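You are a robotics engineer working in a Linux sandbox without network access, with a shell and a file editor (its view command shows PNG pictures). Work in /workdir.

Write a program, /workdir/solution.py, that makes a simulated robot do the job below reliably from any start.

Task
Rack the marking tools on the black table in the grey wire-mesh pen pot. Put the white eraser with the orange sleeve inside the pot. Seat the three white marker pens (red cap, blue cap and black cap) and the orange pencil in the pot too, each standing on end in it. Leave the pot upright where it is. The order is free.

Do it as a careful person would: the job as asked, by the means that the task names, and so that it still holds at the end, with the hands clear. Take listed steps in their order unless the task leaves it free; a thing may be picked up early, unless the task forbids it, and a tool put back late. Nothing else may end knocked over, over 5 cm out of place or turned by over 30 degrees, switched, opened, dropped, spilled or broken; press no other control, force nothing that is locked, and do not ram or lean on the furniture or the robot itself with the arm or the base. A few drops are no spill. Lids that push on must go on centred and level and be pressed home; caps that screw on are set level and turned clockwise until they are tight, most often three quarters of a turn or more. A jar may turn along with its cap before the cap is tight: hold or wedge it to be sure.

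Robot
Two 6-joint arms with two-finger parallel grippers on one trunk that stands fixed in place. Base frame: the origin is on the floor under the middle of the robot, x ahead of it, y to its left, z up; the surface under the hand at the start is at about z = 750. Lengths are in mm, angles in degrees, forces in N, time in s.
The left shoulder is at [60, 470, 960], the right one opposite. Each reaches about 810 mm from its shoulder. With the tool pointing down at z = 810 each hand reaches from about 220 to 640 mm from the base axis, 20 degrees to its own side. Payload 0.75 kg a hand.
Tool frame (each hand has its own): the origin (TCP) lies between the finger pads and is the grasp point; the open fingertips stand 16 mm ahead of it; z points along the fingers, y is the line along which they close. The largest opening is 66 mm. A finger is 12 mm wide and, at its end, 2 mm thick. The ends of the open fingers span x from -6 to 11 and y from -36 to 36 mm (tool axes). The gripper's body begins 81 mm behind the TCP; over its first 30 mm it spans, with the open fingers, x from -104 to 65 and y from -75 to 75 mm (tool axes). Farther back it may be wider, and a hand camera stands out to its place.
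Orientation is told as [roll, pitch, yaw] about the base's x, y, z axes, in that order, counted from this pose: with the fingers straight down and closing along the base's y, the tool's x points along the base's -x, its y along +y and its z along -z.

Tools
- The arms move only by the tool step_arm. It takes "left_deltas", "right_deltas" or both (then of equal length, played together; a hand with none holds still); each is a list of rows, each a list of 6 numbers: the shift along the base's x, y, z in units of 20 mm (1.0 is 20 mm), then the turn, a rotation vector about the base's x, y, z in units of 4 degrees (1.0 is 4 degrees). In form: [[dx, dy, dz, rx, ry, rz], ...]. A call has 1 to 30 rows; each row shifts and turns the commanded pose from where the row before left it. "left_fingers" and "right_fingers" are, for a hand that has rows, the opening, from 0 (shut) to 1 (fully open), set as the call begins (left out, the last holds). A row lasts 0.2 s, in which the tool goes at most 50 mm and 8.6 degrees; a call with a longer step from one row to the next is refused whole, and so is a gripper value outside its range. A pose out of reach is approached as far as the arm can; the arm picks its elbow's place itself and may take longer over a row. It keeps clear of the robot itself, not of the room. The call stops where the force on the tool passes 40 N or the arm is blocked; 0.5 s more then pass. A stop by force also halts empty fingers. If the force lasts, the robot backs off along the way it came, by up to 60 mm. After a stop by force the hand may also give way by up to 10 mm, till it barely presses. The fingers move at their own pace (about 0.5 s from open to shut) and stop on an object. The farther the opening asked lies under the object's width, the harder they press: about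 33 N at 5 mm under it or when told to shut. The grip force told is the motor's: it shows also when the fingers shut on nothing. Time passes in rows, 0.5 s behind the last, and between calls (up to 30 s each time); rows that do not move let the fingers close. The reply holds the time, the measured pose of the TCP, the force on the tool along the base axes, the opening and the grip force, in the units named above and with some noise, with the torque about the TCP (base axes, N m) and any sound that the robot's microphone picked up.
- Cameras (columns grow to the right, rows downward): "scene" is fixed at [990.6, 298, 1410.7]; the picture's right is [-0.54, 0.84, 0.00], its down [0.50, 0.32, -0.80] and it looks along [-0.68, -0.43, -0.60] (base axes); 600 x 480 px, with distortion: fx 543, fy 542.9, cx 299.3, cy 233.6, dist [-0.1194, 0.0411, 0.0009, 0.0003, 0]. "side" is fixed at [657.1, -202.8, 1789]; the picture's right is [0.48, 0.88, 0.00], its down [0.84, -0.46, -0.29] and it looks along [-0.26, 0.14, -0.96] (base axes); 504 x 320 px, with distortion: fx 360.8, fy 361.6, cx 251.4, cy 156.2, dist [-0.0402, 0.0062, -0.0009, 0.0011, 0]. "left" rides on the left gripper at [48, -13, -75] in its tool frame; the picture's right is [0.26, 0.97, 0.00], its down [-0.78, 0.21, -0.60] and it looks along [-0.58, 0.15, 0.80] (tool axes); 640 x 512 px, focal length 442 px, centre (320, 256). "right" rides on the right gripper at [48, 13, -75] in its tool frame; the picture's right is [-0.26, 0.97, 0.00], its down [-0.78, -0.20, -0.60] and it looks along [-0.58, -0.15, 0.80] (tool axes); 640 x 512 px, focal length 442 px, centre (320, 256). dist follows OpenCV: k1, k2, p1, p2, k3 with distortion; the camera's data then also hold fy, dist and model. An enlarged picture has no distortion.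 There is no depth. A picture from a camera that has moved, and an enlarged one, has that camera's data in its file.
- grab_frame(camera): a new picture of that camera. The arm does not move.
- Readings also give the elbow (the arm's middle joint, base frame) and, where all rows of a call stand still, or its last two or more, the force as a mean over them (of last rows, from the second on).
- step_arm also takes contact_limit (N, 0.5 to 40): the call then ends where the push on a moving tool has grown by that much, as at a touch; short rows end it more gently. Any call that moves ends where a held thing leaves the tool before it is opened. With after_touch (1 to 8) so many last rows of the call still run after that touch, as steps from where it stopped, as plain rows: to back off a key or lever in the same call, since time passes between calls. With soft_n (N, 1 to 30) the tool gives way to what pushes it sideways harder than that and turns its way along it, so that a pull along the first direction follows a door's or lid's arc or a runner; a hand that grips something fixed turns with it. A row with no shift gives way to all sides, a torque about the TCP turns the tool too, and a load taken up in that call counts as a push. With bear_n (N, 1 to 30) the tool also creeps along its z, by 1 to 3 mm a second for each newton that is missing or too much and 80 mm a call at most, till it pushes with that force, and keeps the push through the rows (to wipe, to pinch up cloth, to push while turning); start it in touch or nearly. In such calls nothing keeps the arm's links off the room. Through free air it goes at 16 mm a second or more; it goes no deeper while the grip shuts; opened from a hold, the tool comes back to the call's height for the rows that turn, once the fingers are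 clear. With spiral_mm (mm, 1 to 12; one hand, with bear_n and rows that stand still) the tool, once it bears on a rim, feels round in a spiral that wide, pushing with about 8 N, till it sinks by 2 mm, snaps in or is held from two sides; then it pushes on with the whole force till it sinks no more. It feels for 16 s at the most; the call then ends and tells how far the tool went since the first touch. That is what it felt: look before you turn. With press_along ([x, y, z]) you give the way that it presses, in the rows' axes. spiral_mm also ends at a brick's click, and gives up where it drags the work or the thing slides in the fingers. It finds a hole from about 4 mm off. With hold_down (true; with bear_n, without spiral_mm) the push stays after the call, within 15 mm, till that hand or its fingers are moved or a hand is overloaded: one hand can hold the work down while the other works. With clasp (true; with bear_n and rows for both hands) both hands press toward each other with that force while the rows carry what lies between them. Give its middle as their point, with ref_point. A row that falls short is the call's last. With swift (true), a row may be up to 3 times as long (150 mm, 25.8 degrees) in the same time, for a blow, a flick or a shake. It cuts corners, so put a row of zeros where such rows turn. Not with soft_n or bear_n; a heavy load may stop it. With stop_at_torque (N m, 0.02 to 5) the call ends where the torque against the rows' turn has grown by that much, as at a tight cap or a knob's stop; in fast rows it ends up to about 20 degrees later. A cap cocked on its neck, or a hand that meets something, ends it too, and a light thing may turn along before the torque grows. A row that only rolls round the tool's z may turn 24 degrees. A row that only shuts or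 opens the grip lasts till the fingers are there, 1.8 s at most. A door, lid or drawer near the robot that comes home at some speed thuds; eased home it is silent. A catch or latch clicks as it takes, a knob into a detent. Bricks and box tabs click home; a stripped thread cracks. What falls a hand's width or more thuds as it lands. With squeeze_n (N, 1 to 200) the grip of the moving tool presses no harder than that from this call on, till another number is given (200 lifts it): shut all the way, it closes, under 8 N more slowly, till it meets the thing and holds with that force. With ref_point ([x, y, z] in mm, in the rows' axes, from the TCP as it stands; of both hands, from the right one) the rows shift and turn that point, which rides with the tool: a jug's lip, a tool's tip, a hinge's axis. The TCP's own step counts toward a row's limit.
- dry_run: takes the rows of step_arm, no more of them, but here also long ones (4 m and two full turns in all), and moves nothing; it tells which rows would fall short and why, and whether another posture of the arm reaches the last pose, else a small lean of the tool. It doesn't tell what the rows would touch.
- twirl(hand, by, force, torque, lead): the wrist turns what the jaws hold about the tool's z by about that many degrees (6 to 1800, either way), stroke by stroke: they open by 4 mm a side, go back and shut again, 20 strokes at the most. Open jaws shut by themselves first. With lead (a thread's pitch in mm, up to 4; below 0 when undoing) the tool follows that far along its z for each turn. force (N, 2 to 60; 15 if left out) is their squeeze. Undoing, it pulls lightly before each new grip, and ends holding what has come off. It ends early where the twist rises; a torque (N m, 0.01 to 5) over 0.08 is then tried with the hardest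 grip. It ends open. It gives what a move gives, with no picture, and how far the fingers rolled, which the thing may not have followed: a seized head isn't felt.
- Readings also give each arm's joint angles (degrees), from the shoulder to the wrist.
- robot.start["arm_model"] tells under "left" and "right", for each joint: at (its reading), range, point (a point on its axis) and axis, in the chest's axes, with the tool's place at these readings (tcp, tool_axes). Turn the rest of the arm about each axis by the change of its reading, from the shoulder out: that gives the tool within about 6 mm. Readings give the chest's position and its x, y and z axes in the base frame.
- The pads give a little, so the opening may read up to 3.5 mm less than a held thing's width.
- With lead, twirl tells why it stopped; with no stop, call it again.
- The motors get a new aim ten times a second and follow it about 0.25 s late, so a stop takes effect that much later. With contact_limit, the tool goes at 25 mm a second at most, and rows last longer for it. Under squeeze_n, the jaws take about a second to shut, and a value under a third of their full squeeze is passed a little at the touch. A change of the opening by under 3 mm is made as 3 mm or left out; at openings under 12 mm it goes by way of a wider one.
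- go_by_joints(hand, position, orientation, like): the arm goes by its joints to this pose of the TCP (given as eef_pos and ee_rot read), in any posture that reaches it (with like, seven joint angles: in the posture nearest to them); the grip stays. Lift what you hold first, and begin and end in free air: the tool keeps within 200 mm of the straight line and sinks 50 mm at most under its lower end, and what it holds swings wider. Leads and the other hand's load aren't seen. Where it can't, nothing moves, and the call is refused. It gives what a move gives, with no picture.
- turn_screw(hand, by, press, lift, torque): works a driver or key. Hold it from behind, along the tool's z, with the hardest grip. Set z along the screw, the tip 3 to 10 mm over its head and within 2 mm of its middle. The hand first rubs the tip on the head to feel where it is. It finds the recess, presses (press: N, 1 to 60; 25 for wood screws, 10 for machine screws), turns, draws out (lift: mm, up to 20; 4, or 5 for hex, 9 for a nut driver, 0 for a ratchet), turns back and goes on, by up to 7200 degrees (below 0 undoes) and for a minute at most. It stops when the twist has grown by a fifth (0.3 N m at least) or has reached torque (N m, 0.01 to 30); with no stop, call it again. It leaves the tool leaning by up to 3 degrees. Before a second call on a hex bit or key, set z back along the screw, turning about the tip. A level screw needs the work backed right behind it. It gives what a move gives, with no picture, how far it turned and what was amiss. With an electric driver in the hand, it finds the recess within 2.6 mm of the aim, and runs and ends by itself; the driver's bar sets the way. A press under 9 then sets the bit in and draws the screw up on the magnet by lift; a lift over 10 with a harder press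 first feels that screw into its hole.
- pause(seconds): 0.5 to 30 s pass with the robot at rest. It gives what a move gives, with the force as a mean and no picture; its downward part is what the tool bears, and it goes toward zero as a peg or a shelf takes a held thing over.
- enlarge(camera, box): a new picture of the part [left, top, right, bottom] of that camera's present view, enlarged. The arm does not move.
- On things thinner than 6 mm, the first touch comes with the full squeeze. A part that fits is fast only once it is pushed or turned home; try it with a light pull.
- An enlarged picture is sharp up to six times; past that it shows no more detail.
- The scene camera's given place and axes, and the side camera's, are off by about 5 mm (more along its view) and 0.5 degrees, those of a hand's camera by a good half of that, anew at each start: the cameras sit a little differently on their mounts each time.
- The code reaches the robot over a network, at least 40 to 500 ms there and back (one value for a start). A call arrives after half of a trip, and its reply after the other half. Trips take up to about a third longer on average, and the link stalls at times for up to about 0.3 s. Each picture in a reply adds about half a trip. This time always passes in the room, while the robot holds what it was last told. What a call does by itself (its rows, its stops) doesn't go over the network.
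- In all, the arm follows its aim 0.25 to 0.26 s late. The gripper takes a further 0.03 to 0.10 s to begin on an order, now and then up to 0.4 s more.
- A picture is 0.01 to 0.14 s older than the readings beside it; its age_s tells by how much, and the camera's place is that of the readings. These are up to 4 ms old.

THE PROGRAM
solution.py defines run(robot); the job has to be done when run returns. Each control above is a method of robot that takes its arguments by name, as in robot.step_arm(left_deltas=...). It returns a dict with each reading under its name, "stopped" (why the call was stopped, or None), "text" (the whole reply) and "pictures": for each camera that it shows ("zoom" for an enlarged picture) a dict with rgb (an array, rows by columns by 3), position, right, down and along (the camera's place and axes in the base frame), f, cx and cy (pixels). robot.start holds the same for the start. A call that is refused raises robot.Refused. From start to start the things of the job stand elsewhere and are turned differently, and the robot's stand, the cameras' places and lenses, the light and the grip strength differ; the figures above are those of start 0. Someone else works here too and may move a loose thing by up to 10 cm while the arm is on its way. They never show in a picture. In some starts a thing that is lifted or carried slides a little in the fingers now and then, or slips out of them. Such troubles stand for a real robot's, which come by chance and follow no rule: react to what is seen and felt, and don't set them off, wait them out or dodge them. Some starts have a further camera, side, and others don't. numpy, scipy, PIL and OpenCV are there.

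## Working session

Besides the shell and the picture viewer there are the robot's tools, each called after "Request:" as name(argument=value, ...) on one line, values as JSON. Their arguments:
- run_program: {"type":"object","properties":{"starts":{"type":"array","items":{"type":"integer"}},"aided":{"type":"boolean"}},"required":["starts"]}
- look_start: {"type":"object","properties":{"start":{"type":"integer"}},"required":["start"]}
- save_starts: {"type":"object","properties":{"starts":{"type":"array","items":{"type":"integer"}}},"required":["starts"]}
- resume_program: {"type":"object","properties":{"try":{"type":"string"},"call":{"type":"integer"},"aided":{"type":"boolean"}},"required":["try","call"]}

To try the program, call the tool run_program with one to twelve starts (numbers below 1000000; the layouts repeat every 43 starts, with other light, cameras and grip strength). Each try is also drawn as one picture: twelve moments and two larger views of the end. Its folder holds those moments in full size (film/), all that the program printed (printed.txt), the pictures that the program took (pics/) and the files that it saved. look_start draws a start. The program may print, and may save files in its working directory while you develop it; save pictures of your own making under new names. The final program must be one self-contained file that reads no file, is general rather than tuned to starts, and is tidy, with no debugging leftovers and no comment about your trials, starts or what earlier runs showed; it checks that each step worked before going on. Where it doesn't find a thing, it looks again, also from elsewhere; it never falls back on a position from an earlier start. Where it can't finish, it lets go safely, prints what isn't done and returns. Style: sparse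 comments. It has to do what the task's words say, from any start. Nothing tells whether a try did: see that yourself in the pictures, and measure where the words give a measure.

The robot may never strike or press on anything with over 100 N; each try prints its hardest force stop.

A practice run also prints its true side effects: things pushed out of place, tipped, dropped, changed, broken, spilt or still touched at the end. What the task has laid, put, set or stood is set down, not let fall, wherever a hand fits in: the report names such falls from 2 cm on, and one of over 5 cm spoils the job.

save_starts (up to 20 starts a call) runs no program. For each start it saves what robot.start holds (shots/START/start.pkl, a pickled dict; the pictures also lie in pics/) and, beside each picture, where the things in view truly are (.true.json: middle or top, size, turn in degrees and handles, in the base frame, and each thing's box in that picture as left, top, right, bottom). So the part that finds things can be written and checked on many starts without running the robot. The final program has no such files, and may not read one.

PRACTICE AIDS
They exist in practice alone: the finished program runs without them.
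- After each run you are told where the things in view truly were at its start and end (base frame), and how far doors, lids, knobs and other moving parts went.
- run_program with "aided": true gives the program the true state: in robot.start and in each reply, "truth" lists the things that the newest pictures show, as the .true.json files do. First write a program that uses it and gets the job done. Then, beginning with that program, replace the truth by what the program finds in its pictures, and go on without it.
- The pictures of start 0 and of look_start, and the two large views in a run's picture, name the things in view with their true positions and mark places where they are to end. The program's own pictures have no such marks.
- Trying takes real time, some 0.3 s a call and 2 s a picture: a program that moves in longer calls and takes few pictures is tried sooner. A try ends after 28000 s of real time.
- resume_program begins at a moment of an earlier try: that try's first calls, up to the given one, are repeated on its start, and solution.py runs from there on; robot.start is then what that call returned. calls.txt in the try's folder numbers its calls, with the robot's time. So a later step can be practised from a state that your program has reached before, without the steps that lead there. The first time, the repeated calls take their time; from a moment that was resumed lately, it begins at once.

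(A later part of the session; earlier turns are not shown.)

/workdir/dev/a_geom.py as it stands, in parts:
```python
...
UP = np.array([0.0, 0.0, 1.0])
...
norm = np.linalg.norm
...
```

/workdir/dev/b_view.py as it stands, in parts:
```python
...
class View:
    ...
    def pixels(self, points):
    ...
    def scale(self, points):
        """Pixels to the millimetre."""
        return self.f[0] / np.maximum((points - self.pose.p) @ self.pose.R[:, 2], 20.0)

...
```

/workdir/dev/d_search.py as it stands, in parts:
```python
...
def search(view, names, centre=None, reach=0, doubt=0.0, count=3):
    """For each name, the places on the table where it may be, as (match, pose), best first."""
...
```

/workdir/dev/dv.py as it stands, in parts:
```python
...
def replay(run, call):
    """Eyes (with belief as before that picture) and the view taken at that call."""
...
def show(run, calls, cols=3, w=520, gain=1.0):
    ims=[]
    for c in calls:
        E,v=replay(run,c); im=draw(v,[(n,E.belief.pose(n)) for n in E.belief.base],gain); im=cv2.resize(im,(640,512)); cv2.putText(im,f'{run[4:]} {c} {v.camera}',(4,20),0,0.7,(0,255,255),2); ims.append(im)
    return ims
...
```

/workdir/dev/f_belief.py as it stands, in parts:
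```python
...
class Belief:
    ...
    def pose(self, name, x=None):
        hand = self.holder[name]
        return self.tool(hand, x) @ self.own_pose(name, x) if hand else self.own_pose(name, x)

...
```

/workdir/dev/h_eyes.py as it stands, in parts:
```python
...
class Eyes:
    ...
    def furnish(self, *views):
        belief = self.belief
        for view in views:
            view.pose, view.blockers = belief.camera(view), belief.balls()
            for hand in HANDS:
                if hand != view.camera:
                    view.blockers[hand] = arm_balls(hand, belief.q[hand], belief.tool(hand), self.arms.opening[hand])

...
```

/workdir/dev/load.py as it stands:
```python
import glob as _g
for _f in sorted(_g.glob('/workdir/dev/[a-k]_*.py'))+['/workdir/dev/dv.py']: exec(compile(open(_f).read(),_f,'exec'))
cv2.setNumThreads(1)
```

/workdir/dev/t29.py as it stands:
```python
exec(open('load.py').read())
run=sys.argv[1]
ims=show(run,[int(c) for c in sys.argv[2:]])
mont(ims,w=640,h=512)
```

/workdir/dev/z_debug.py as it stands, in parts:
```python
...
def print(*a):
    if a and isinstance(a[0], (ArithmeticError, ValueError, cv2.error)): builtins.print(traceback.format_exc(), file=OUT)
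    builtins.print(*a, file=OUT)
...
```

Request:
run_program(starts=[887459,892021,93028,100535,962398,820533,823280,565106,286132,658529,965406,579870])

```text
start 887459: the program ran to its end; ended at 657 s after 342 calls; force stops 0; side effects: none; picture: runs/031_start887459/film.png
truly, at the start (base frame, mm): eraser middle [482.0, -11.0, 756.0], turned -5.0 degrees; pen pot middle [573.0, 90.0, 799.0], turned -107.0 degrees; marker pen middle [540.0, 286.0, 759.0], turned -56.0 degrees; marker pen middle [276.0, 299.0, 759.0], turned -137.0 degrees; marker pen middle [351.0, -230.0, 759.0], turned 24.0 degrees; orange pencil middle [373.0, 79.0, 753.0], turned -40.0 degrees; white tailor's chalk middle [300.0, -109.0, 753.0], turned -90.0 degrees
truly, at the end (base frame, mm): eraser middle [589.0, 80.0, 785.0], turned 115.0 degrees; pen pot middle [574.0, 91.0, 799.0], turned -107.0 degrees; marker pen middle [596.0, 107.0, 821.0], turned -7.0 degrees; marker pen middle [571.0, 69.0, 821.0], turned -30.0 degrees; marker pen middle [564.0, 97.0, 821.0], turned 33.0 degrees; orange pencil middle [552.0, 78.0, 817.0], turned 41.0 degrees
[35] TEXT ['stopped in row 6 (right hand): the held thing left the too | the right arm stopped: stopped in row 6 (right hand): the held thing l | the eraser isn't where it was | [186] TEXT ['stopped in row 14 (left hand): the held thing left the to | the left arm stopped: stopped in row 14 (left hand): the held thing le | cpu 99 calls 342 pictures 96 attempts {'eraser': 4, 'pencil': 2, 'red

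start 892021: the program ran to its end; ended at 582 s after 274 calls; force stops 1, the hardest at 40 N; side effects: none; picture: runs/031_start892021/film.png
truly, at the start (base frame, mm): eraser middle [403.0, 86.0, 756.0], turned -169.0 degrees; pen pot middle [537.0, 149.0, 799.0], turned -130.0 degrees; marker pen middle [564.0, 346.0, 759.0], turned 141.0 degrees; marker pen middle [326.0, 352.0, 759.0], turned -106.0 degrees; marker pen middle [359.0, -111.0, 759.0], turned 144.0 degrees; orange pencil middle [266.0, 91.0, 753.0], turned 24.0 degrees; white tailor's chalk middle [300.0, -36.0, 753.0], turned -90.0 degrees
truly, at the end (base frame, mm): eraser middle [541.0, 147.0, 785.0], turned -113.0 degrees; pen pot middle [537.0, 149.0, 799.0], turned -130.0 degrees; marker pen middle [556.0, 163.0, 821.0], turned -71.0 degrees; marker pen middle [533.0, 128.0, 821.0], turned -1.0 degrees; marker pen middle [516.0, 159.0, 821.0], turned -56.0 degrees; orange pencil middle [533.0, 175.0, 818.0], turned 100.0 degrees
the blue marker isn't where it was | cpu 86 calls 274 pictures 81 attempts {'eraser': 2, 'pencil': 1, 'red

start 93028: the program ran to its end; ended at 543 s after 263 calls; force stops 0; side effects: none; picture: runs/031_start93028/film.png
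truly, at the start (base frame, mm): eraser middle [537.0, -352.0, 756.0], turned 154.0 degrees; pen pot middle [500.0, -124.0, 799.0], turned -90.0 degrees; marker pen middle [587.0, 99.0, 759.0], turned 98.0 degrees; marker pen middle [423.0, -25.0, 759.0], turned -13.0 degrees; marker pen middle [421.0, -214.0, 759.0], turned -84.0 degrees; orange pencil middle [328.0, -264.0, 753.0], turned 163.0 degrees; white tailor's chalk middle [350.0, -324.0, 753.0], turned -90.0 degrees
truly, at the end (base frame, mm): eraser middle [505.0, -123.0, 785.0], turned -65.0 degrees; pen pot middle [500.0, -124.0, 799.0], turned -90.0 degrees; marker pen middle [499.0, -102.0, 821.0], turned -69.0 degrees; marker pen middle [515.0, -141.0, 821.0], turned 69.0 degrees; marker pen middle [481.0, -124.0, 821.0], turned 78.0 degrees; orange pencil middle [495.0, -151.0, 818.0], turned -97.0 degrees; white tailor's chalk middle [350.0, -324.0, 753.0], turned -90.0 degrees
cpu 72 calls 263 pictures 79 attempts {'eraser': 2, 'pencil': 1, 'red

start 100535: the program ran to its end; ended at 840 s after 366 calls; force stops 1, the hardest at 40 N; side effects: none; picture: runs/031_start100535/film.png
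truly, at the start (base frame, mm): eraser middle [555.0, -109.0, 756.0], turned 82.0 degrees; pen pot middle [450.0, 112.0, 799.0], turned -90.0 degrees; marker pen middle [561.0, 199.0, 759.0], turned 13.0 degrees; marker pen middle [395.0, 285.0, 759.0], turned 52.0 degrees; marker pen middle [356.0, -208.0, 759.0], turned 1.0 degrees; orange pencil middle [255.0, -13.0, 753.0], turned 71.0 degrees; white tailor's chalk middle [300.0, -88.0, 753.0], turned -90.0 degrees
truly, at the end (base frame, mm): eraser middle [459.0, 114.0, 765.0], turned -109.0 degrees; pen pot middle [457.0, 111.0, 799.0], turned -91.0 degrees; marker pen middle [476.0, 123.0, 821.0], turned -94.0 degrees; marker pen middle [435.0, 105.0, 821.0], turned -98.0 degrees; marker pen middle [446.0, 129.0, 821.0], turned 80.0 degrees; orange pencil middle [448.0, 84.0, 816.0], turned -176.0 degrees
the red marker isn't where it was | something is in the way of the pencil | something is in the way of the pencil | cpu 119 calls 366 pictures 118 attempts {'eraser': 2, 'pencil': 3, 're

start 962398: the program ran to its end; ended at 660 s after 332 calls; force stops 0; side effects: none; picture: runs/031_start962398/film.png
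truly, at the start (base frame, mm): eraser middle [503.0, -232.0, 756.0], turned 2.0 degrees; pen pot middle [493.0, 43.0, 799.0], turned -88.0 degrees; marker pen middle [594.0, 123.0, 759.0], turned 13.0 degrees; marker pen middle [325.0, 87.0, 759.0], turned 5.0 degrees; marker pen middle [462.0, -130.0, 759.0], turned -63.0 degrees; orange pencil middle [235.0, -177.0, 753.0], turned -87.0 degrees; white tailor's chalk middle [300.0, -269.0, 753.0], turned -90.0 degrees
truly, at the end (base frame, mm): eraser middle [508.0, 58.0, 785.0], turned 132.0 degrees; pen pot middle [493.0, 43.0, 799.0], turned -88.0 degrees; marker pen middle [513.0, 30.0, 821.0], turned -12.0 degrees; marker pen middle [496.0, 18.0, 821.0], turned 18.0 degrees; marker pen middle [476.0, 43.0, 821.0], turned 18.0 degrees; orange pencil middle [492.0, 71.0, 817.0], turned -100.0 degrees; white tailor's chalk middle [300.0, -269.0, 753.0], turned -90.0 degrees
the red marker isn't where it was | cpu 94 calls 332 pictures 98 attempts {'eraser': 2, 'pencil': 2, 'red

start 820533: the program ran to its end; ended at 596 s after 299 calls; force stops 1, the hardest at 40 N; side effects: none; picture: runs/031_start820533/film.png
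truly, at the start (base frame, mm): eraser middle [383.0, 111.0, 756.0], turned -160.0 degrees; pen pot middle [532.0, 161.0, 799.0], turned 104.0 degrees; marker pen middle [414.0, 331.0, 759.0], turned -91.0 degrees; marker pen middle [281.0, 327.0, 759.0], turned -84.0 degrees; marker pen middle [403.0, -124.0, 759.0], turned -112.0 degrees; orange pencil middle [373.0, 196.0, 753.0], turned -143.0 degrees; narrow cloth offcut middle [615.0, -379.0, 751.0], its own corners [[545.0, -325.0, 751.0], [599.0, -428.0, 752.0], [682.0, -399.0, 750.0], [684.0, -345.0, 762.0]], 100% lying open; curl of ravelled yarn middle [652.0, -353.0, 755.0], its own corners [[653.0, -341.0, 753.0], [639.0, -354.0, 751.0], [648.0, -364.0, 755.0], [670.0, -355.0, 760.0]], 100% lying open; frayed cloth sliver middle [659.0, -332.0, 756.0], its own corners [[646.0, -319.0, 751.0], [666.0, -350.0, 762.0], [668.0, -344.0, 761.0], [655.0, -321.0, 753.0]], 100% lying open; large cloth offcut middle [715.0, -427.0, 754.0], its own corners [[669.0, -345.0, 761.0], [630.0, -450.0, 753.0], [783.0, -536.0, 752.0], [792.0, -390.0, 751.0]], 100% lying open
truly, at the end (base frame, mm): eraser middle [532.0, 159.0, 785.0], turned 100.0 degrees; pen pot middle [530.0, 162.0, 799.0], turned 105.0 degrees; marker pen middle [554.0, 170.0, 821.0], turned -63.0 degrees; marker pen middle [526.0, 138.0, 822.0], turned 14.0 degrees; marker pen middle [526.0, 184.0, 821.0], turned 4.0 degrees; orange pencil middle [514.0, 144.0, 816.0], turned -83.0 degrees
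cpu 75 calls 299 pictures 89 attempts {'eraser': 2, 'pencil': 1, 'red

start 823280: the program ran to its end; ended at 602 s after 302 calls; force stops 0; side effects: none; picture: runs/031_start823280/film.png
truly, at the start (base frame, mm): eraser middle [503.0, 48.0, 756.0], turned 143.0 degrees; pen pot middle [486.0, 239.0, 799.0], turned 14.0 degrees; marker pen middle [543.0, 408.0, 759.0], turned -88.0 degrees; marker pen middle [397.0, 365.0, 759.0], turned 147.0 degrees; marker pen middle [383.0, -48.0, 759.0], turned 88.0 degrees; orange pencil middle [267.0, 274.0, 753.0], turned -127.0 degrees; narrow cloth offcut middle [665.0, -279.0, 751.0], its own corners [[595.0, -225.0, 751.0], [649.0, -328.0, 752.0], [732.0, -299.0, 750.0], [734.0, -245.0, 762.0]], 100% lying open
truly, at the end (base frame, mm): eraser middle [497.0, 247.0, 785.0], turned 16.0 degrees; pen pot middle [487.0, 238.0, 799.0], turned 15.0 degrees; marker pen middle [509.0, 225.0, 821.0], turned -111.0 degrees; marker pen middle [483.0, 217.0, 821.0], turned -15.0 degrees; marker pen middle [471.0, 248.0, 821.0], turned -112.0 degrees; orange pencil middle [461.0, 241.0, 816.0], turned -49.0 degrees
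cpu 90 calls 302 pictures 94 attempts {'eraser': 3, 'pencil': 1, 'red

start 565106: the program ran to its end; ended at 624 s after 292 calls; force stops 0; side effects: none; picture: runs/031_start565106/film.png
truly, at the start (base frame, mm): eraser middle [585.0, -126.0, 756.0], turned 102.0 degrees; pen pot middle [500.0, -124.0, 799.0], turned -90.0 degrees; marker pen middle [499.0, 140.0, 759.0], turned -84.0 degrees; marker pen middle [400.0, -8.0, 759.0], turned 166.0 degrees; marker pen middle [492.0, -416.0, 759.0], turned 19.0 degrees; orange pencil middle [360.0, -92.0, 753.0], turned 20.0 degrees; white tailor's chalk middle [350.0, -324.0, 753.0], turned -90.0 degrees
truly, at the end (base frame, mm): eraser middle [507.0, -123.0, 785.0], turned 122.0 degrees; pen pot middle [500.0, -125.0, 799.0], turned -90.0 degrees; marker pen middle [509.0, -99.0, 821.0], turned -77.0 degrees; marker pen middle [514.0, -148.0, 821.0], turned -11.0 degrees; marker pen middle [484.0, -131.0, 821.0], turned -24.0 degrees; orange pencil middle [481.0, -107.0, 817.0], turned -31.0 degrees; white tailor's chalk middle [350.0, -324.0, 753.0], turned -90.0 degrees
the red marker isn't where it was | cpu 80 calls 292 pictures 85 attempts {'eraser': 2, 'pencil': 1, 'red

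start 286132: the program ran to its end; ended at 604 s after 284 calls; force stops 0; side effects: none; picture: runs/031_start286132/film.png
truly, at the start (base frame, mm): eraser middle [464.0, -377.0, 756.0], turned -6.0 degrees; pen pot middle [400.0, -192.0, 799.0], turned -90.0 degrees; marker pen middle [483.0, 7.0, 759.0], turned -116.0 degrees; marker pen middle [299.0, 93.0, 759.0], turned 46.0 degrees; marker pen middle [292.0, -402.0, 759.0], turned 83.0 degrees; orange pencil middle [280.0, -162.0, 753.0], turned -69.0 degrees; white tailor's chalk middle [250.0, -392.0, 753.0], turned -90.0 degrees
truly, at the end (base frame, mm): eraser middle [398.0, -183.0, 785.0], turned 107.0 degrees; pen pot middle [401.0, -191.0, 799.0], turned -90.0 degrees; marker pen middle [418.0, -175.0, 821.0], turned -27.0 degrees; marker pen middle [378.0, -194.0, 821.0], turned -41.0 degrees; marker pen middle [405.0, -210.0, 821.0], turned -26.0 degrees; orange pencil middle [392.0, -168.0, 811.0], turned 16.0 degrees; white tailor's chalk middle [250.0, -392.0, 753.0], turned -90.0 degrees
cpu 79 calls 284 pictures 87 attempts {'eraser': 2, 'pencil': 2, 'red

start 658529: the program ran to its end; ended at 569 s after 296 calls; force stops 0; side effects: none; picture: runs/031_start658529/film.png
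truly, at the start (base frame, mm): eraser middle [484.0, -30.0, 756.0], turned -66.0 degrees; pen pot middle [400.0, -11.0, 799.0], turned -90.0 degrees; marker pen middle [511.0, 236.0, 759.0], turned 46.0 degrees; marker pen middle [296.0, 255.0, 759.0], turned -85.0 degrees; marker pen middle [371.0, -293.0, 759.0], turned -114.0 degrees; orange pencil middle [300.0, -103.0, 753.0], turned 47.0 degrees; white tailor's chalk middle [250.0, -211.0, 753.0], turned -90.0 degrees; small card sheet middle [657.0, -155.0, 750.0], its own corners [[525.0, -30.0, 750.0], [584.0, -321.0, 750.0], [790.0, -279.0, 751.0], [730.0, 12.0, 750.0]], 100% lying open; narrow cloth offcut middle [615.0, -329.0, 751.0], its own corners [[545.0, -275.0, 751.0], [599.0, -378.0, 752.0], [682.0, -349.0, 750.0], [684.0, -295.0, 762.0]], 100% lying open
truly, at the end (base frame, mm): eraser middle [408.0, -9.0, 785.0], turned -61.0 degrees; pen pot middle [402.0, -13.0, 799.0], turned -90.0 degrees; marker pen middle [424.0, -26.0, 821.0], turned -109.0 degrees; marker pen middle [400.0, 9.0, 821.0], turned -125.0 degrees; marker pen middle [389.0, -29.0, 821.0], turned -11.0 degrees; orange pencil middle [376.0, -13.0, 817.0], turned 0.0 degrees; white tailor's chalk middle [250.0, -211.0, 753.0], turned -90.0 degrees
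the eraser isn't where it was | cpu 90 calls 296 pictures 95 attempts {'eraser': 3, 'pencil': 2, 'red

start 965406: the program ran to its end; ended at 708 s after 327 calls; force stops 0; side effects: none; picture: runs/031_start965406/film.png
truly, at the start (base frame, mm): eraser middle [583.0, 157.0, 756.0], turned 41.0 degrees; pen pot middle [456.0, 128.0, 799.0], turned -123.0 degrees; marker pen middle [597.0, 320.0, 759.0], turned 161.0 degrees; marker pen middle [389.0, 291.0, 759.0], turned 161.0 degrees; marker pen middle [303.0, -92.0, 759.0], turned -7.0 degrees; orange pencil middle [307.0, 65.0, 753.0], turned -53.0 degrees; white tailor's chalk middle [300.0, -29.0, 753.0], turned -90.0 degrees
truly, at the end (base frame, mm): eraser middle [459.0, 126.0, 785.0], turned 83.0 degrees; pen pot middle [457.0, 128.0, 799.0], turned -123.0 degrees; marker pen middle [482.0, 134.0, 827.0], turned 131.0 degrees; marker pen middle [449.0, 109.0, 821.0], turned -5.0 degrees; marker pen middle [441.0, 140.0, 821.0], turned 33.0 degrees; orange pencil middle [432.0, 123.0, 817.0], turned -177.0 degrees
the eraser isn't where it was | cpu 85 calls 327 pictures 97 attempts {'eraser': 4, 'pencil': 1, 'red

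start 579870: the program ran to its end; ended at 691 s after 348 calls; force stops 0; side effects: none; picture: runs/031_start579870/film.png
truly, at the start (base frame, mm): eraser middle [503.0, -232.0, 756.0], turned 2.0 degrees; pen pot middle [493.0, 43.0, 799.0], turned -88.0 degrees; marker pen middle [594.0, 123.0, 759.0], turned 13.0 degrees; marker pen middle [325.0, 87.0, 759.0], turned 5.0 degrees; marker pen middle [462.0, -130.0, 759.0], turned -63.0 degrees; orange pencil middle [235.0, -177.0, 753.0], turned -87.0 degrees; white tailor's chalk middle [300.0, -269.0, 753.0], turned -90.0 degrees; narrow cloth offcut middle [665.0, -379.0, 751.0], its own corners [[595.0, -325.0, 751.0], [649.0, -428.0, 752.0], [732.0, -399.0, 750.0], [734.0, -345.0, 762.0]], 100% lying open; curl of ravelled yarn middle [702.0, -353.0, 755.0], its own corners [[703.0, -341.0, 753.0], [689.0, -354.0, 751.0], [698.0, -364.0, 755.0], [720.0, -355.0, 760.0]], 100% lying open; frayed cloth sliver middle [709.0, -332.0, 756.0], its own corners [[696.0, -319.0, 751.0], [716.0, -350.0, 762.0], [718.0, -344.0, 761.0], [705.0, -321.0, 753.0]], 100% lying open; small card sheet middle [707.0, -205.0, 750.0], its own corners [[575.0, -80.0, 750.0], [634.0, -371.0, 750.0], [840.0, -329.0, 751.0], [780.0, -38.0, 750.0]], 100% lying open
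truly, at the end (base frame, mm): eraser middle [508.0, 57.0, 785.0], turned 145.0 degrees; pen pot middle [493.0, 41.0, 799.0], turned -87.0 degrees; marker pen middle [515.0, 32.0, 821.0], turned -113.0 degrees; marker pen middle [492.0, 20.0, 821.0], turned 20.0 degrees; marker pen middle [483.0, 62.0, 821.0], turned 15.0 degrees; orange pencil middle [468.0, 41.0, 816.0], turned -1.0 degrees; white tailor's chalk middle [300.0, -269.0, 753.0], turned -90.0 degrees
[36] TEXT ['stopped in row 17 (right hand): the held thing left the to | the right arm stopped: stopped in row 17 (right hand): the held thing  | cpu 130 calls 348 pictures 104 attempts {'eraser': 3, 'pencil': 2, 're
```

```bash
cd /workdir/dev && grep -n "===== red" -A52 ../runs/031_start965406/dbg.txt | cut -c1-200 | tail -32; ls ../runs/031_start965406/film | tail -5;  grep -n "red@" ../runs/031_start965406/dbg.txt | cut -c1-200 | tail -6
```

```text
166-[150] t=317 left: bla@[305. -97. 759.] m0.71; pot@[457. 121. 750.] m0.30
167-[151] t=317 scene: blu@[389. 281. 759.] m0.77; pen@[308.  57. 754.] m0.73; pot@[457. 120. 750.] m0.49; red@[481. 126. 969.] lean 0 m0.85
168-[150] pursue n=1 score 0.40 era@[459. 118. 784.] lean 0 moved [-0.7  1.2 -1.2] 1deg le:0.35/0.8 sc:0.45/1.0
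169-lower pot cost 0.0 foot [22.5  5.   0.5] top [ 22.5   5.  135.5] az -120
170-[152] go [ 485.  135. 1017.] miss 1.9 off [-0.8 -0.1 -1.9] w 18.9 F [26.1, -8.2, -0.5]
171-[153] go [485. 135. 985.] miss 1.2 off [0.7 1.  0.3] w 18.9 F [2.9, -0.6, 5.0]
172-[154] t=322 left: bla@[305. -97. 759.] m0.78; pot@[457. 120. 750.] m0.28; red@[482. 128. 932.] lean 0 m0.36
173-[155] go [484. 135. 957.] miss 0.4 off [-0.1  0.2 -0.4] w 18.9 F [2.9, -0.1, 4.7]
174-[156] go [484. 135. 920.] miss 1.2 off [-1.2 -0.   0.2] w 18.9 F [4.0, 0.7, 4.2]
175-[157] t=327 left: bla@[305. -97. 759.] m0.75; pen@[308.  57. 754.] m0.69; red@[480. 127. 867.] lean 1 m0.40
176-[159] go [485. 135. 888.] miss 0.4 off [-0.2 -0.2 -0.4] w 18.9 F [-7.1, 3.2, 3.6]
177-[160] go [485. 135. 874.] miss 4.1 off [ 2.  -0.9  5.7] w 18.9 F [-3.1, 0.9, 7.2]
178-[161] grip 26 -> 26.9 tool [487.  134.6 880. ] lowest 870.5
179-[162] go [487. 135. 905.] miss 2.4 off [ 1.3 -0.  -3.2] w 26.9 F [3.3, -1.6, -7.0]
180-[163] go [ 485.  135. 1025.] miss 1.2 off [-0.4 -0.8  1.3] w 26.9 F [-1.9, 0.7, -6.8]
181-[165] travel left [-40.   6. 103.  -1.  56.  -0.] err 0.1
182-[166] t=350 left: pot@[457. 121. 750.] m0.58
183-[167] t=350 scene: pot@[457. 121. 749.] m0.49
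184-[166] pursue n=1 score 0.44 era@[460. 118. 784.] lean 1 moved [ 0.9 -0.6  0.7] 0deg le:0.51/1.0 sc:0.37/1.0
185-[166] pursue n=1 score 0.67 red@[484. 126. 827.] lean 1 moved [1.9 1.4 1.1] 1deg le:0.61/1.0 sc:0.73/1.0
186-[166] pursue n=1197 score 0.67 red@[484. 126. 827.] lean 1 moved [1.9 1.4 1.1] 1deg le:0.61/1.0 sc:0.73/1.0
187-===== blue marker
188-plan left cost 0.1 lay slant -90 tool [397. 279. 766.] az -18 cpu 45
189-[168] travel left [-33.  -7. 132.   3.  44. -18.] err 0.6
190-[169] t=356 left: blu@[389. 281. 759.] m0.82
191-[170] travel left [-28.  19. 112.  -1.  48. -11.] err 0.2
192-[171] go [397. 279. 826.] miss 0.7 off [-0.  -0.7 -0.2] w 33.9 F [-9.4, 4.7, -0.4]
193-[172] t=360 left: blu@[389. 281. 759.] m0.84
194-[173] go [397. 279. 784.] miss 1.8 off [0.8 0.3 2.7] w 33.9 F [2.4, -2.2, 5.7]
195-[174] t=362 left: blu@[389. 281. 759.] m0.82
196-[175] go [397. 279. 776.] miss 0.4 off [-0.1 -0.1  0.6] w 33.9 F [4.2, -1.2, 5.3]
197-[178] touch 1.4 Fz 8.9
07_293s.png
08_370s.png
09_466s.png
10_611s.png
11_708s.png
301:[267] pursue n=1 score 0.72 red@[484. 126. 827.] lean 2 moved [0.  0.3 0.2] 0deg ri:0.00/0.0 sc:0.72/1.0
320:[282] pursue n=1 score 0.79 red@[484. 126. 827.] lean 1 moved [-0.   0.2 -0.3] 1deg ri:0.82/0.6 sc:0.76/1.0
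349:[305] pursue n=1 score 0.74 red@[484. 126. 827.] lean 2 moved [-0.2 -0.1  0.1] 1deg ri:0.00/0.0 sc:0.74/1.0
362:[310] pursue n=1 score 0.67 red@[484. 125. 827.] lean 2 moved [ 0.3 -0.3  0.5] 0deg ri:0.32/0.1 sc:0.73/1.0
374:[315] pursue n=1 score 0.66 red@[483. 126. 827.] lean 1 moved [-0.3  0.4 -0.7] 0deg ri:0.55/0.4 sc:0.73/1.0
387:[324] pursue n=1 score 0.78 red@[484. 126. 827.] lean 1 moved [ 0.   0.1 -0.3] 0deg ri:0.80/0.6 sc:0.76/1.0
```

```bash
cd /workdir/dev && grep -n "===== pencil" -A140 ../runs/031_start100535/dbg.txt | cut -c1-190 | grep -v "pursue n=76\|pursue n=406" | sed -n 16,120p
```

```text
334-[291] go [266.  33. 827.] miss 1.8 off [-0.2 -1.1  2.3] w 6.8 F [2.5, -4.2, -8.9]
337-[292] t=668 left: 
338-[293] t=668 scene: pen@[251. -12. 813.] m0.58
339-[296] jump left
340-[296] travel left [-19.  15.  97. -61.  61. -79.] err 1.0
342-[297] pursue n=361 score 0.72 pen@[462. 151. 971.] lean 9 moved [-0.9  1.2  1.3] 0deg le:0.47/0.2 sc:0.83/0.9
343-[297] t=683 left: 
344-[298] t=683 scene: pen@[463. 151. 971.] lean 9 m0.84; pot@[450. 113. 749.] m0.67
345-[297] pursue n=1 score 0.57 era@[454. 114. 765.] moved [ 0.2 -0.2  0.5] 1deg le:0.77/0.4 sc:0.44/0.7
346-[297] pursue n=1 score 0.54 red@[473. 109. 822.] lean 1 moved [0.1 0.1 0.2] 0deg le:0.00/0.0 sc:0.54/1.0
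347-[297] pursue n=1 score 0.68 blu@[430. 107. 821.] lean 1 moved [0.4 0.1 0.1] 1deg le:0.00/0.0 sc:0.68/0.9
348-[297] pursue n=1 score 0.50 bla@[439. 132. 821.] lean 1 moved [0.7 0.3 0.5] 1deg le:0.65/0.8 sc:0.36/0.9
349-lower pot cost 0.8 foot [25.  12.5  0.7] top [ 16.1  27.9 127.5] az -87
350-[302] go [ 457.  171. 1004.] miss 1.9 off [ 0.1 -0.2 -3.1] w 6.5 F [4.2, -0.5, -6.7]
351-[303] go [459. 167. 972.] miss 1.5 off [1.5 0.  0.6] w 6.5 F [3.5, 0.0, 6.8]
352-[304] t=693 left: 
355-[305] t=693 left: 
356-[306] t=693 scene: pen@[465. 147. 928.] lean 8 m0.84; pot@[450. 113. 749.] m0.65
357-[305] pursue n=1 score 0.54 era@[454. 114. 765.] moved [0.3 0.2 0.2] 1deg le:0.68/0.4 sc:0.45/0.7
358-[305] pursue n=1 score 0.49 red@[474. 109. 822.] lean 1 moved [0.4 0.2 0.4] 0deg le:0.17/0.1 sc:0.52/1.0
359-[305] pursue n=1 score 0.56 blu@[431. 107. 822.] lean 1 moved [0.9 0.4 0.7] 0deg le:0.18/0.2 sc:0.65/0.8
360-[305] pursue n=1 score 0.48 bla@[439. 132. 821.] lean 1 moved [-0.  -0.1  0. ] 0deg le:0.72/0.5 sc:0.27/0.8
361-[307] go [461. 163. 944.] miss 9.3 off [ 1.5 -1.5 12.6] w 6.5 F [0.5, 2.0, 14.0]
362-something is in the way of the pencil
363-!!!!! RECOVER 307
364-[309] go [ 456.  172. 1012.] miss 3.8 off [ 0.3  1.6 -5.6] w 6.5 F [-1.8, -1.4, -10.2]
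365:===== pencil
368-[311] t=703 left: 
369-[312] t=703 scene: pen@[462. 156. 965.] lean 5 m0.79; pot@[450. 112. 749.] m0.67
370-[311] pursue n=1 score 0.55 era@[454. 114. 765.] moved [-0.3 -0.6 -0.2] 1deg le:0.63/0.3 sc:0.50/0.7
371-[311] pursue n=1 score 0.54 red@[474. 109. 822.] lean 1 moved [0.3 0.1 0.2] 0deg le:0.00/0.0 sc:0.54/1.0
372-[311] pursue n=1 score 0.69 blu@[431. 108. 822.] lean 1 moved [0.2 0.2 0.2] 0deg le:0.00/0.0 sc:0.69/0.9
373-[311] pursue n=1 score 0.49 bla@[439. 132. 821.] lean 1 moved [-0.1 -0.  -0.2] 0deg le:0.63/0.7 sc:0.35/0.9
374-[315] travel left [-67.  41.  57.  63.  92.  77.] err 0.2
377-[316] t=721 left: 
378-[317] t=721 scene: pen@[442.  79. 966.] lean 9 m0.91; pot@[450. 113. 749.] m0.66
379-[316] pursue n=1 score 0.53 era@[454. 114. 765.] moved [ 0.   0.1 -0. ] 0deg le:0.00/0.0 sc:0.53/0.7
380-[316] pursue n=1 score 0.60 red@[474. 109. 823.] lean 1 moved [0.2 0.2 0.4] 0deg le:0.00/0.0 sc:0.60/1.0
381-[316] pursue n=1 score 0.63 blu@[432. 108. 822.] lean 2 moved [ 0.6  0.2 -0. ] 1deg le:0.00/0.0 sc:0.63/0.9
382-[316] pursue n=1 score 0.34 bla@[438. 131. 821.] lean 0 moved [-0.3 -0.   0.1] 1deg le:0.00/0.0 sc:0.34/0.9
383-[316] pursue n=436 score 0.34 bla@[438. 131. 821.] lean 0 moved [-0.3 -0.   0.1] 1deg le:0.00/0.0 sc:0.34/0.9
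384-[319] travel left [-31.  41.  47. -41.  91. -94.] err 0.3
387-[320] t=737 left: 
388-[321] t=737 scene: pen@[453.  74. 971.] lean 9 m0.69; pot@[450. 113. 749.] m0.58
389-[320] pursue n=1 score 0.41 era@[453. 114. 765.] moved [-0.5  0.3 -0.6] 1deg le:0.50/0.2 sc:0.38/0.7
390-[320] pursue n=1 score 0.56 red@[474. 109. 823.] lean 0 moved [0.2 0.1 0.1] 0deg le:0.00/0.0 sc:0.56/1.0
391-[320] pursue n=1 score 0.37 blu@[430. 107. 821.] lean 1 moved [-2.  -1.1 -1. ] 2deg le:0.13/0.6 sc:0.61/0.9
392-[320] pursue n=525 score 0.37 blu@[430. 107. 821.] lean 1 moved [-2.  -1.1 -1. ] 2deg le:0.13/0.6 sc:0.61/0.9
393-[320] pursue n=1 score 0.37 bla@[438. 131. 821.] lean 1 moved [-0.1 -0.  -0.2] 0deg le:0.42/0.7 sc:0.33/0.9
394-[320] pursue n=475 score 0.37 bla@[438. 131. 821.] lean 1 moved [-0.1 -0.  -0.2] 0deg le:0.42/0.7 sc:0.33/0.9
395-lower pot cost 1.9 foot [ 15.  -17.5   0.7] top [  6.1 -32.9 127.5] az -120
396-[322] go [ 454.   76. 1006.] miss 0.7 off [-0.3  0.1  0.2] w 6.5 F [5.2, -2.2, 7.2]
397-[323] go [456.  80. 974.] miss 1.3 off [-0.6  0.4 -0.5] w 6.5 F [4.1, -1.6, 5.8]
398-[324] t=744 left: 
401-[325] t=744 left: 
402-[326] t=744 scene: pen@[454.  76. 927.] lean 9 m0.83; pot@[450. 112. 749.] m0.51
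403-[325] pursue n=1 score 0.55 era@[453. 114. 764.] moved [-0.1 -0.  -0.1] 1deg le:0.80/0.3 sc:0.42/0.7
404-[325] pursue n=1 score 0.52 red@[474. 110. 823.] lean 0 moved [0.1 0.1 0.1] 0deg le:0.04/0.0 sc:0.54/1.0
405-[325] pursue n=1 score 0.40 blu@[429. 106. 820.] lean 1 moved [-0.7 -0.5 -1. ] 0deg le:0.10/0.5 sc:0.63/0.8
406-[325] pursue n=522 score 0.40 blu@[429. 106. 820.] lean 1 moved [-0.7 -0.5 -1. ] 0deg le:0.10/0.5 sc:0.63/0.8
407-[325] pursue n=1 score 0.33 bla@[438. 131. 820.] lean 1 moved [-0.7 -0.4 -0.9] 0deg le:0.29/0.6 sc:0.37/0.8
408-[325] pursue n=477 score 0.33 bla@[438. 131. 820.] lean 1 moved [-0.7 -0.4 -0.9] 0deg le:0.29/0.6 sc:0.37/0.8
409-[327] go [458.  84. 945.] miss 1.2 off [-0.9  0.7 -0.5] w 6.5 F [5.2, -3.4, 6.2]
410-[328] go [461.  87. 908.] miss 0.9 off [-0.6  0.6 -0.7] w 6.5 F [4.8, -2.7, 4.6]
411-[329] t=753 left: 
414-[330] t=753 left: 
415-[331] t=753 scene: pen@[458.  83. 860.] lean 9 m0.41; pot@[450. 112. 749.] m0.31
416-[330] pursue n=1 score 0.43 era@[453. 114. 765.] moved [0.3 0.1 0.3] 1deg le:0.46/0.4 sc:0.41/0.7
417-[330] pursue n=1 score 0.39 red@[475. 110. 823.] lean 0 moved [0.2 0.1 0.1] 0deg le:0.02/0.1 sc:0.43/1.0
418-[330] pursue n=505 score 0.39 red@[475. 110. 823.] lean 0 moved [0.2 0.1 0.1] 0deg le:0.02/0.1 sc:0.43/1.0
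419-[330] pursue n=1 score 0.40 blu@[429. 106. 820.] lean 1 moved [ 0.1  0.1 -0. ] 0deg le:0.03/0.1 sc:0.48/0.5
420-[330] pursue n=517 score 0.40 blu@[429. 106. 820.] lean 1 moved [ 0.1  0.1 -0. ] 0deg le:0.03/0.1 sc:0.48/0.5
421-[330] pursue n=1 score 0.26 bla@[438. 131. 821.] lean 1 moved [-0.1 -0.5  0.3] 0deg le:0.20/0.1 sc:0.28/0.3
422-[330] pursue n=482 score 0.42 bla@[464. 102. 823.] lean 0 moved [ 26.1 -28.7   2.2] 1deg le:-0.00/0.0 sc:0.44/0.4
423-[335] go [464.  93. 877.] miss 4.0 off [ 1.  -1.5  4.7] w 6.8 F [7.0, -3.9, 12.7]
424-something is in the way of the pencil
425-!!!!! RECOVER 335
426-[337] go [ 453.   75. 1014.] miss 6.7 off [  0.1   1.8 -10.7] w 6.5 F [-2.5, 1.9, -9.0]
427:===== pencil
430-[339] t=772 left: 
431-[340] t=772 scene: pen@[452.  73. 960.] lean 8 m0.69; pot@[452. 112. 749.] m0.60
432-[339] pursue n=1 score 0.36 era@[454. 115. 764.] moved [ 1.   0.3 -0.5] 2deg le:0.33/0.1 sc:0.36/0.7
433-[339] pursue n=839 score 0.36 era@[454. 115. 764.] moved [ 1.   0.3 -0.5] 2deg le:0.33/0.1 sc:0.36/0.7
434-[339] pursue n=1 score 0.15 red@[472. 109. 824.] lean 1 moved [-2.2 -0.8  1. ] 1deg le:0.00/0.0 sc:0.15/1.0
435-[339] pursue n=530 score 0.51 red@[474. 122. 822.] lean 12 moved [-0.7 12.6 -1.3] 13deg le:0.36/0.2 sc:0.55/1.0
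436-[339] pursue n=1 score 0.39 blu@[431. 107. 821.] lean 1 moved [1.9 0.3 0.9] 0deg le:0.32/0.6 sc:0.46/0.5
437-[339] pursue n=492 score 0.39 blu@[431. 107. 821.] lean 1 moved [1.9 0.3 0.9] 0deg le:0.32/0.6 sc:0.46/0.5
438-[339] pursue n=1 score 0.41 bla@[440. 131. 821.] lean 1 moved [2.6 0.7 0.7] 0deg le:0.50/0.8 sc:0.33/0.8
439-[342] travel left [-66.  47.  44.  60. 104.  70.] err 0.7
442-[343] t=790 left: 
443-[344] t=790 scene: pen@[431.  85. 963.] lean 8 m0.86; pot@[452. 112. 749.] m0.59
444-[343] pursue n=1 score 0.47 era@[455. 114. 764.] moved [ 0.1 -0.4  0. ] 1deg le:0.00/0.0 sc:0.47/0.6
445-[343] pursue n=1 score 0.52 red@[474. 122. 822.] lean 12 moved [0.4 0.1 0.5] 0deg le:0.20/0.1 sc:0.56/1.0
446-[343] pursue n=1 score 0.48 blu@[432. 107. 821.] lean 2 moved [0.3 0.1 0. ] 1deg le:0.00/0.0 sc:0.48/0.5
447-[343] pursue n=1 score 0.34 bla@[440. 131. 821.] lean 1 moved [ 0.2 -0.2 -0. ] 0deg le:0.00/0.0 sc:0.34/0.8
448-[343] pursue n=444 score 0.34 bla@[440. 131. 821.] lean 1 moved [ 0.2 -0.2 -0. ] 0deg le:0.00/0.0 sc:0.34/0.8
449-lower pot cost 3.7 foot [  7.5 -30.    0.9] top [-10.3 -30.  127.6] az 41
450-[347] go [ 414.   72. 1005.] miss 1.8 off [ 0. -0. -3.] w 6.5 F [10.3, -23.6, -1.0]
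451-[348] go [418.  72. 973.] miss 0.6 off [ 0.2 -0.6  0. ] w 6.5 F [-0.3, -0.4, 4.0]
452-[349] t=799 left: 
455-[350] t=799 left: 
456-[351] t=799 scene: pen@[436.  84. 927.] lean 8 m0.81; pot@[452. 112. 749.] m0.58
457-[350] pursue n=1 score 0.48 era@[455. 114. 764.] moved [ 0.1 -0.4  0.1] 1deg le:0.00/0.0 sc:0.48/0.7
458-[350] pursue n=1 score 0.62 red@[474. 122. 822.] lean 12 moved [-0.1 -0.3 -0.2] 0deg le:0.80/0.3 sc:0.55/1.0
459-[350] pursue n=1 score 0.51 blu@[431. 106. 821.] lean 1 moved [-0.  -0.2  0.1] 0deg le:0.00/0.0 sc:0.51/0.5
```

```bash
cd /workdir/dev && cat > t72.py <<'EOF'
import glob,re,numpy as np
rows=[]
for f in sorted(glob.glob('../runs/0[23]*/dbg.txt')):
    if f<'../runs/021': continue
    L=open(f).read().split('\n'); name=None
    for i,l in enumerate(L):
        if l.startswith('====='): name=l[6:]
        if l.startswith('lower pot') and name!='eraser':
            j=i+1
            while j<len(L) and ' grip ' not in L[j] and not L[j].startswith('!!!'): j+=1
            if j>=len(L) or L[j].startswith('!!!'): continue
            g=[x for x in L[i:j] if '] go ' in x][-1]
            m=re.search(r'off \[(.*?)\].*F \[(.*)\]',g)
            if not m: continue
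            off=[float(x) for x in m[1].split()]; F=[float(x) for x in m[2].split(',')]
            ft=[float(x) for x in re.search(r'foot \[(.*?)\]',l)[1].split()]; tp=[float(x) for x in re.search(r'top \[(.*?)\]',l)[1].split()]
            k=j+1; z=None
            while k<len(L) and not L[k].startswith('====='):
                mm=re.search(r'pursue n=\d+ score (\S+) '+name[:3]+r'@\[(.*?)\](?: lean (\d+))?',L[k])
                if mm: z=(float(mm[2].split()[2]),mm[3],mm[1])
                k+=1
            rim=np.array(ft[:2])+(np.array(tp[:2])-ft[:2])*94/(tp[2]-ft[2])
            rows.append((f[8:-8],name,off[2],F[2],ft[2],np.linalg.norm(rim),z))
for kind in ('marker','pencil'):
    R=[r for r in rows if kind in r[1]]
    print(kind,len(R),'offz pct',np.percentile([r[2] for r in R],[5,25,50,75,90,95,99]),'rim radial',np.percentile([r[5] for r in R],[5,25,50,75,95]).round(1))
    for r in sorted(R,key=lambda r:-r[2])[:14]: print('  ',r[0],r[1],'off',r[2],'F',r[3],'drop',r[4],'radial %.1f'%r[5],r[6])
    print('  high:',[(r[0],r[1],r[2],r[6]) for r in R if r[6] and r[6][0]>(823.5 if kind=='marker' else 820.5)])
EOF
python3 t72.py; python3 t29.py 031_start965406 166 167 324
```

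```text
marker 321 offz pct [0.1  1.   1.7  2.5  3.2  3.6  4.58] rim radial [20.  22.4 22.6 23.  23.7]
   031_start579870 red marker off 6.0 F 9.1 drop 0.5 radial 22.4 (822.0, '0', '0.60')
   031_start965406 black marker off 5.9 F 4.9 drop 0.7 radial 23.6 (821.0, '0', '0.62')
   031_start965406 red marker off 5.7 F 7.2 drop 0.5 radial 23.0 (827.0, '1', '0.67')
   023_start228257 red marker off 4.6 F 10.6 drop 0.1 radial 25.7 None
   025_start304358 black marker off 4.5 F 12.3 drop 0.6 radial 22.4 None
   029_start493478 black marker off 4.4 F 11.9 drop 0.8 radial 19.5 (822.0, '0', '0.56')
   026_start209550 red marker off 4.3 F 7.7 drop 0.6 radial 23.0 None
   029_start560906 black marker off 4.2 F 6.9 drop 0.5 radial 22.4 (821.0, '0', '0.58')
   026_start207442 blue marker off 3.9 F 8.2 drop 0.4 radial 21.4 None
   027_start250362 red marker off 3.8 F 6.0 drop 0.7 radial 22.6 None
   027_start342737 red marker off 3.8 F 8.4 drop 0.6 radial 23.0 None
   028_start853864 blue marker off 3.8 F 4.5 drop 0.4 radial 21.4 None
   025_start228257 blue marker off 3.7 F 8.1 drop 0.5 radial 23.0 None
   026_start207442 black marker off 3.7 F 9.2 drop 0.4 radial 23.6 None
  high: [('031_start965406', 'red marker', 5.7, (827.0, '1', '0.67'))]
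pencil 107 offz pct [-1.18  0.4   1.6   2.75  3.48  3.97  6.11] rim radial [27.8 28.3 28.6 29.  29.9]
   021_start390853 pencil off 7.1 F 9.8 drop 0.8 radial 28.3 None
   030_start732099 pencil off 6.2 F 9.0 drop 0.7 radial 28.6 (821.0, '7', '0.42')
   029_start92417 pencil off 4.7 F 8.0 drop 0.7 radial 29.0 (818.0, '10', '0.32')
   031_start820533 pencil off 4.4 F 7.4 drop 0.4 radial 29.0 (816.0, '19', '0.62')
   023_start228257 pencil off 4.0 F 7.1 drop 0.7 radial 27.8 None
   027_start500370 pencil off 4.0 F 9.1 drop 1.1 radial 27.8 None
   029_start560906 pencil off 3.9 F 6.5 drop 0.5 radial 27.8 (818.0, '9', '0.38')
   026_start711756 pencil off 3.8 F 4.0 drop 0.8 radial 28.3 None
   029_start237557 pencil off 3.7 F 8.4 drop 0.5 radial 28.3 (818.0, '9', '0.61')
   023_start294058 pencil off 3.6 F 7.8 drop 0.7 radial 28.3 None
   026_start987684 pencil off 3.6 F 8.0 drop 0.5 radial 28.3 None
   023_start259550 pencil off 3.4 F 8.9 drop 0.8 radial 28.9 None
   025_start799936 pencil off 3.4 F 8.5 drop 0.6 radial 28.3 None
   026_start379735 pencil off 3.4 F 7.5 drop 0.7 radial 28.3 None
  high: [('030_start732099', 'pencil', 6.2, (821.0, '7', '0.42')), ('031_start892021', 'pencil', 0.5, (822.0, '9', '0.33'))]
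```

View /tmp/a.jpg

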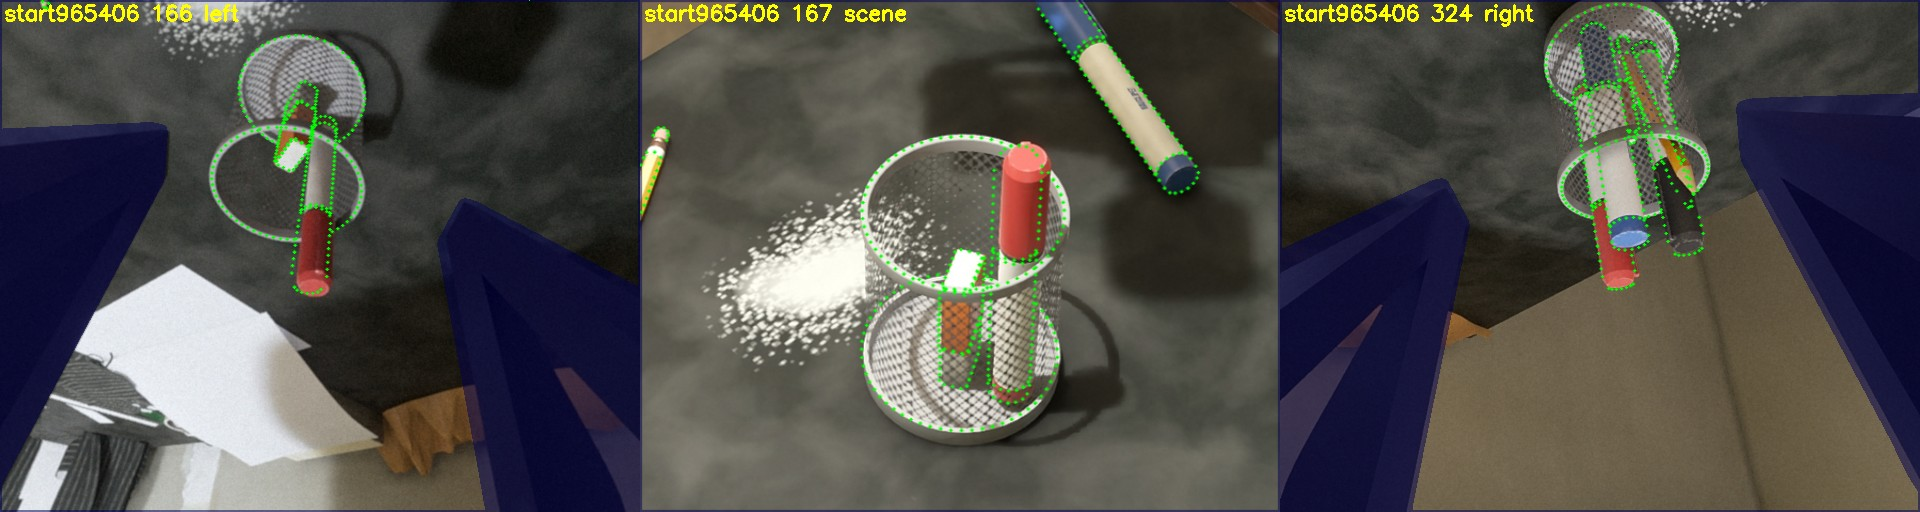

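```bash
cd /workdir/dev && cat > t73.py <<'EOF'
exec(open('load.py').read())
run=sys.argv[1]; out=[]
for c in map(int,sys.argv[2:]):
    E,v=replay(run,c); B=E.belief; E.furnish(v)
    m=B.pose('pot').p+55*UP; uv=v.pixels(m); h=int(95*v.scale(m))
    M=np.float32([[320/h,0,320-uv[0]*320/h],[0,320/h,320-uv[1]*320/h]])
    im=cv2.warpAffine(np.asarray(v.rgb).astype(np.uint8)[...,::-1].copy(),M,(640,640),flags=cv2.INTER_CUBIC); cv2.putText(im,f'{c} {v.camera}',(5,20),0,.7,(0,255,255),2); out.append(im)
while len(out)%3: out.append(out[0]*0)
cv2.imwrite('/tmp/a.jpg',np.vstack([np.hstack(out[i:i+3]) for i in range(0,len(out),3)]))
EOF
grep -n "pot@" ../runs/031_start965406/dbg.txt | cut -d: -f2,3 | cut -c1-28 | tail -32 | tr '\n' ' '; python3 t73.py 031_start965406 166 167 282 283 324 325
```

```text
[111] t=250 scene: blu@[389. [113] t=254 left: era@[455.  [114] t=254 scene: blu@[390. [117] t=259 left: era@[454.  [120] t=263 left: era@[457.  [127] t=279 left: pot@[456.  [128] t=279 scene: pot@[457. [150] t=317 left: bla@[305.  [151] t=317 scene: blu@[389. [154] t=322 left: bla@[305.  [166] t=350 left: pot@[457.  [167] t=350 scene: pot@[457. [183] t=374 scene: blu@[391. [187] t=386 scene: blu@[391. [211] t=432 scene: blu@[392. [215] t=445 scene: blu@[443. [218] t=452 left: blu@[441.  [229] t=480 left: pot@[457.  [230] t=480 scene: pot@[457. [233] t=493 right: pen@[308. [235] t=499 right: pen@[308. [238] t=507 right: bla@[304. [241] t=519 right: pen@[308. [268] t=581 scene: bla@[438. [282] t=615 right: pot@[458. [283] t=615 scene: pot@[457. [302] t=646 scene: pen@[311. [306] t=656 scene: pen@[414. [311] t=663 scene: pen@[419. [316] t=670 scene: pen@[429. [324] t=696 right: pot@[457. [325] t=696 scene: pot@[457. 
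```

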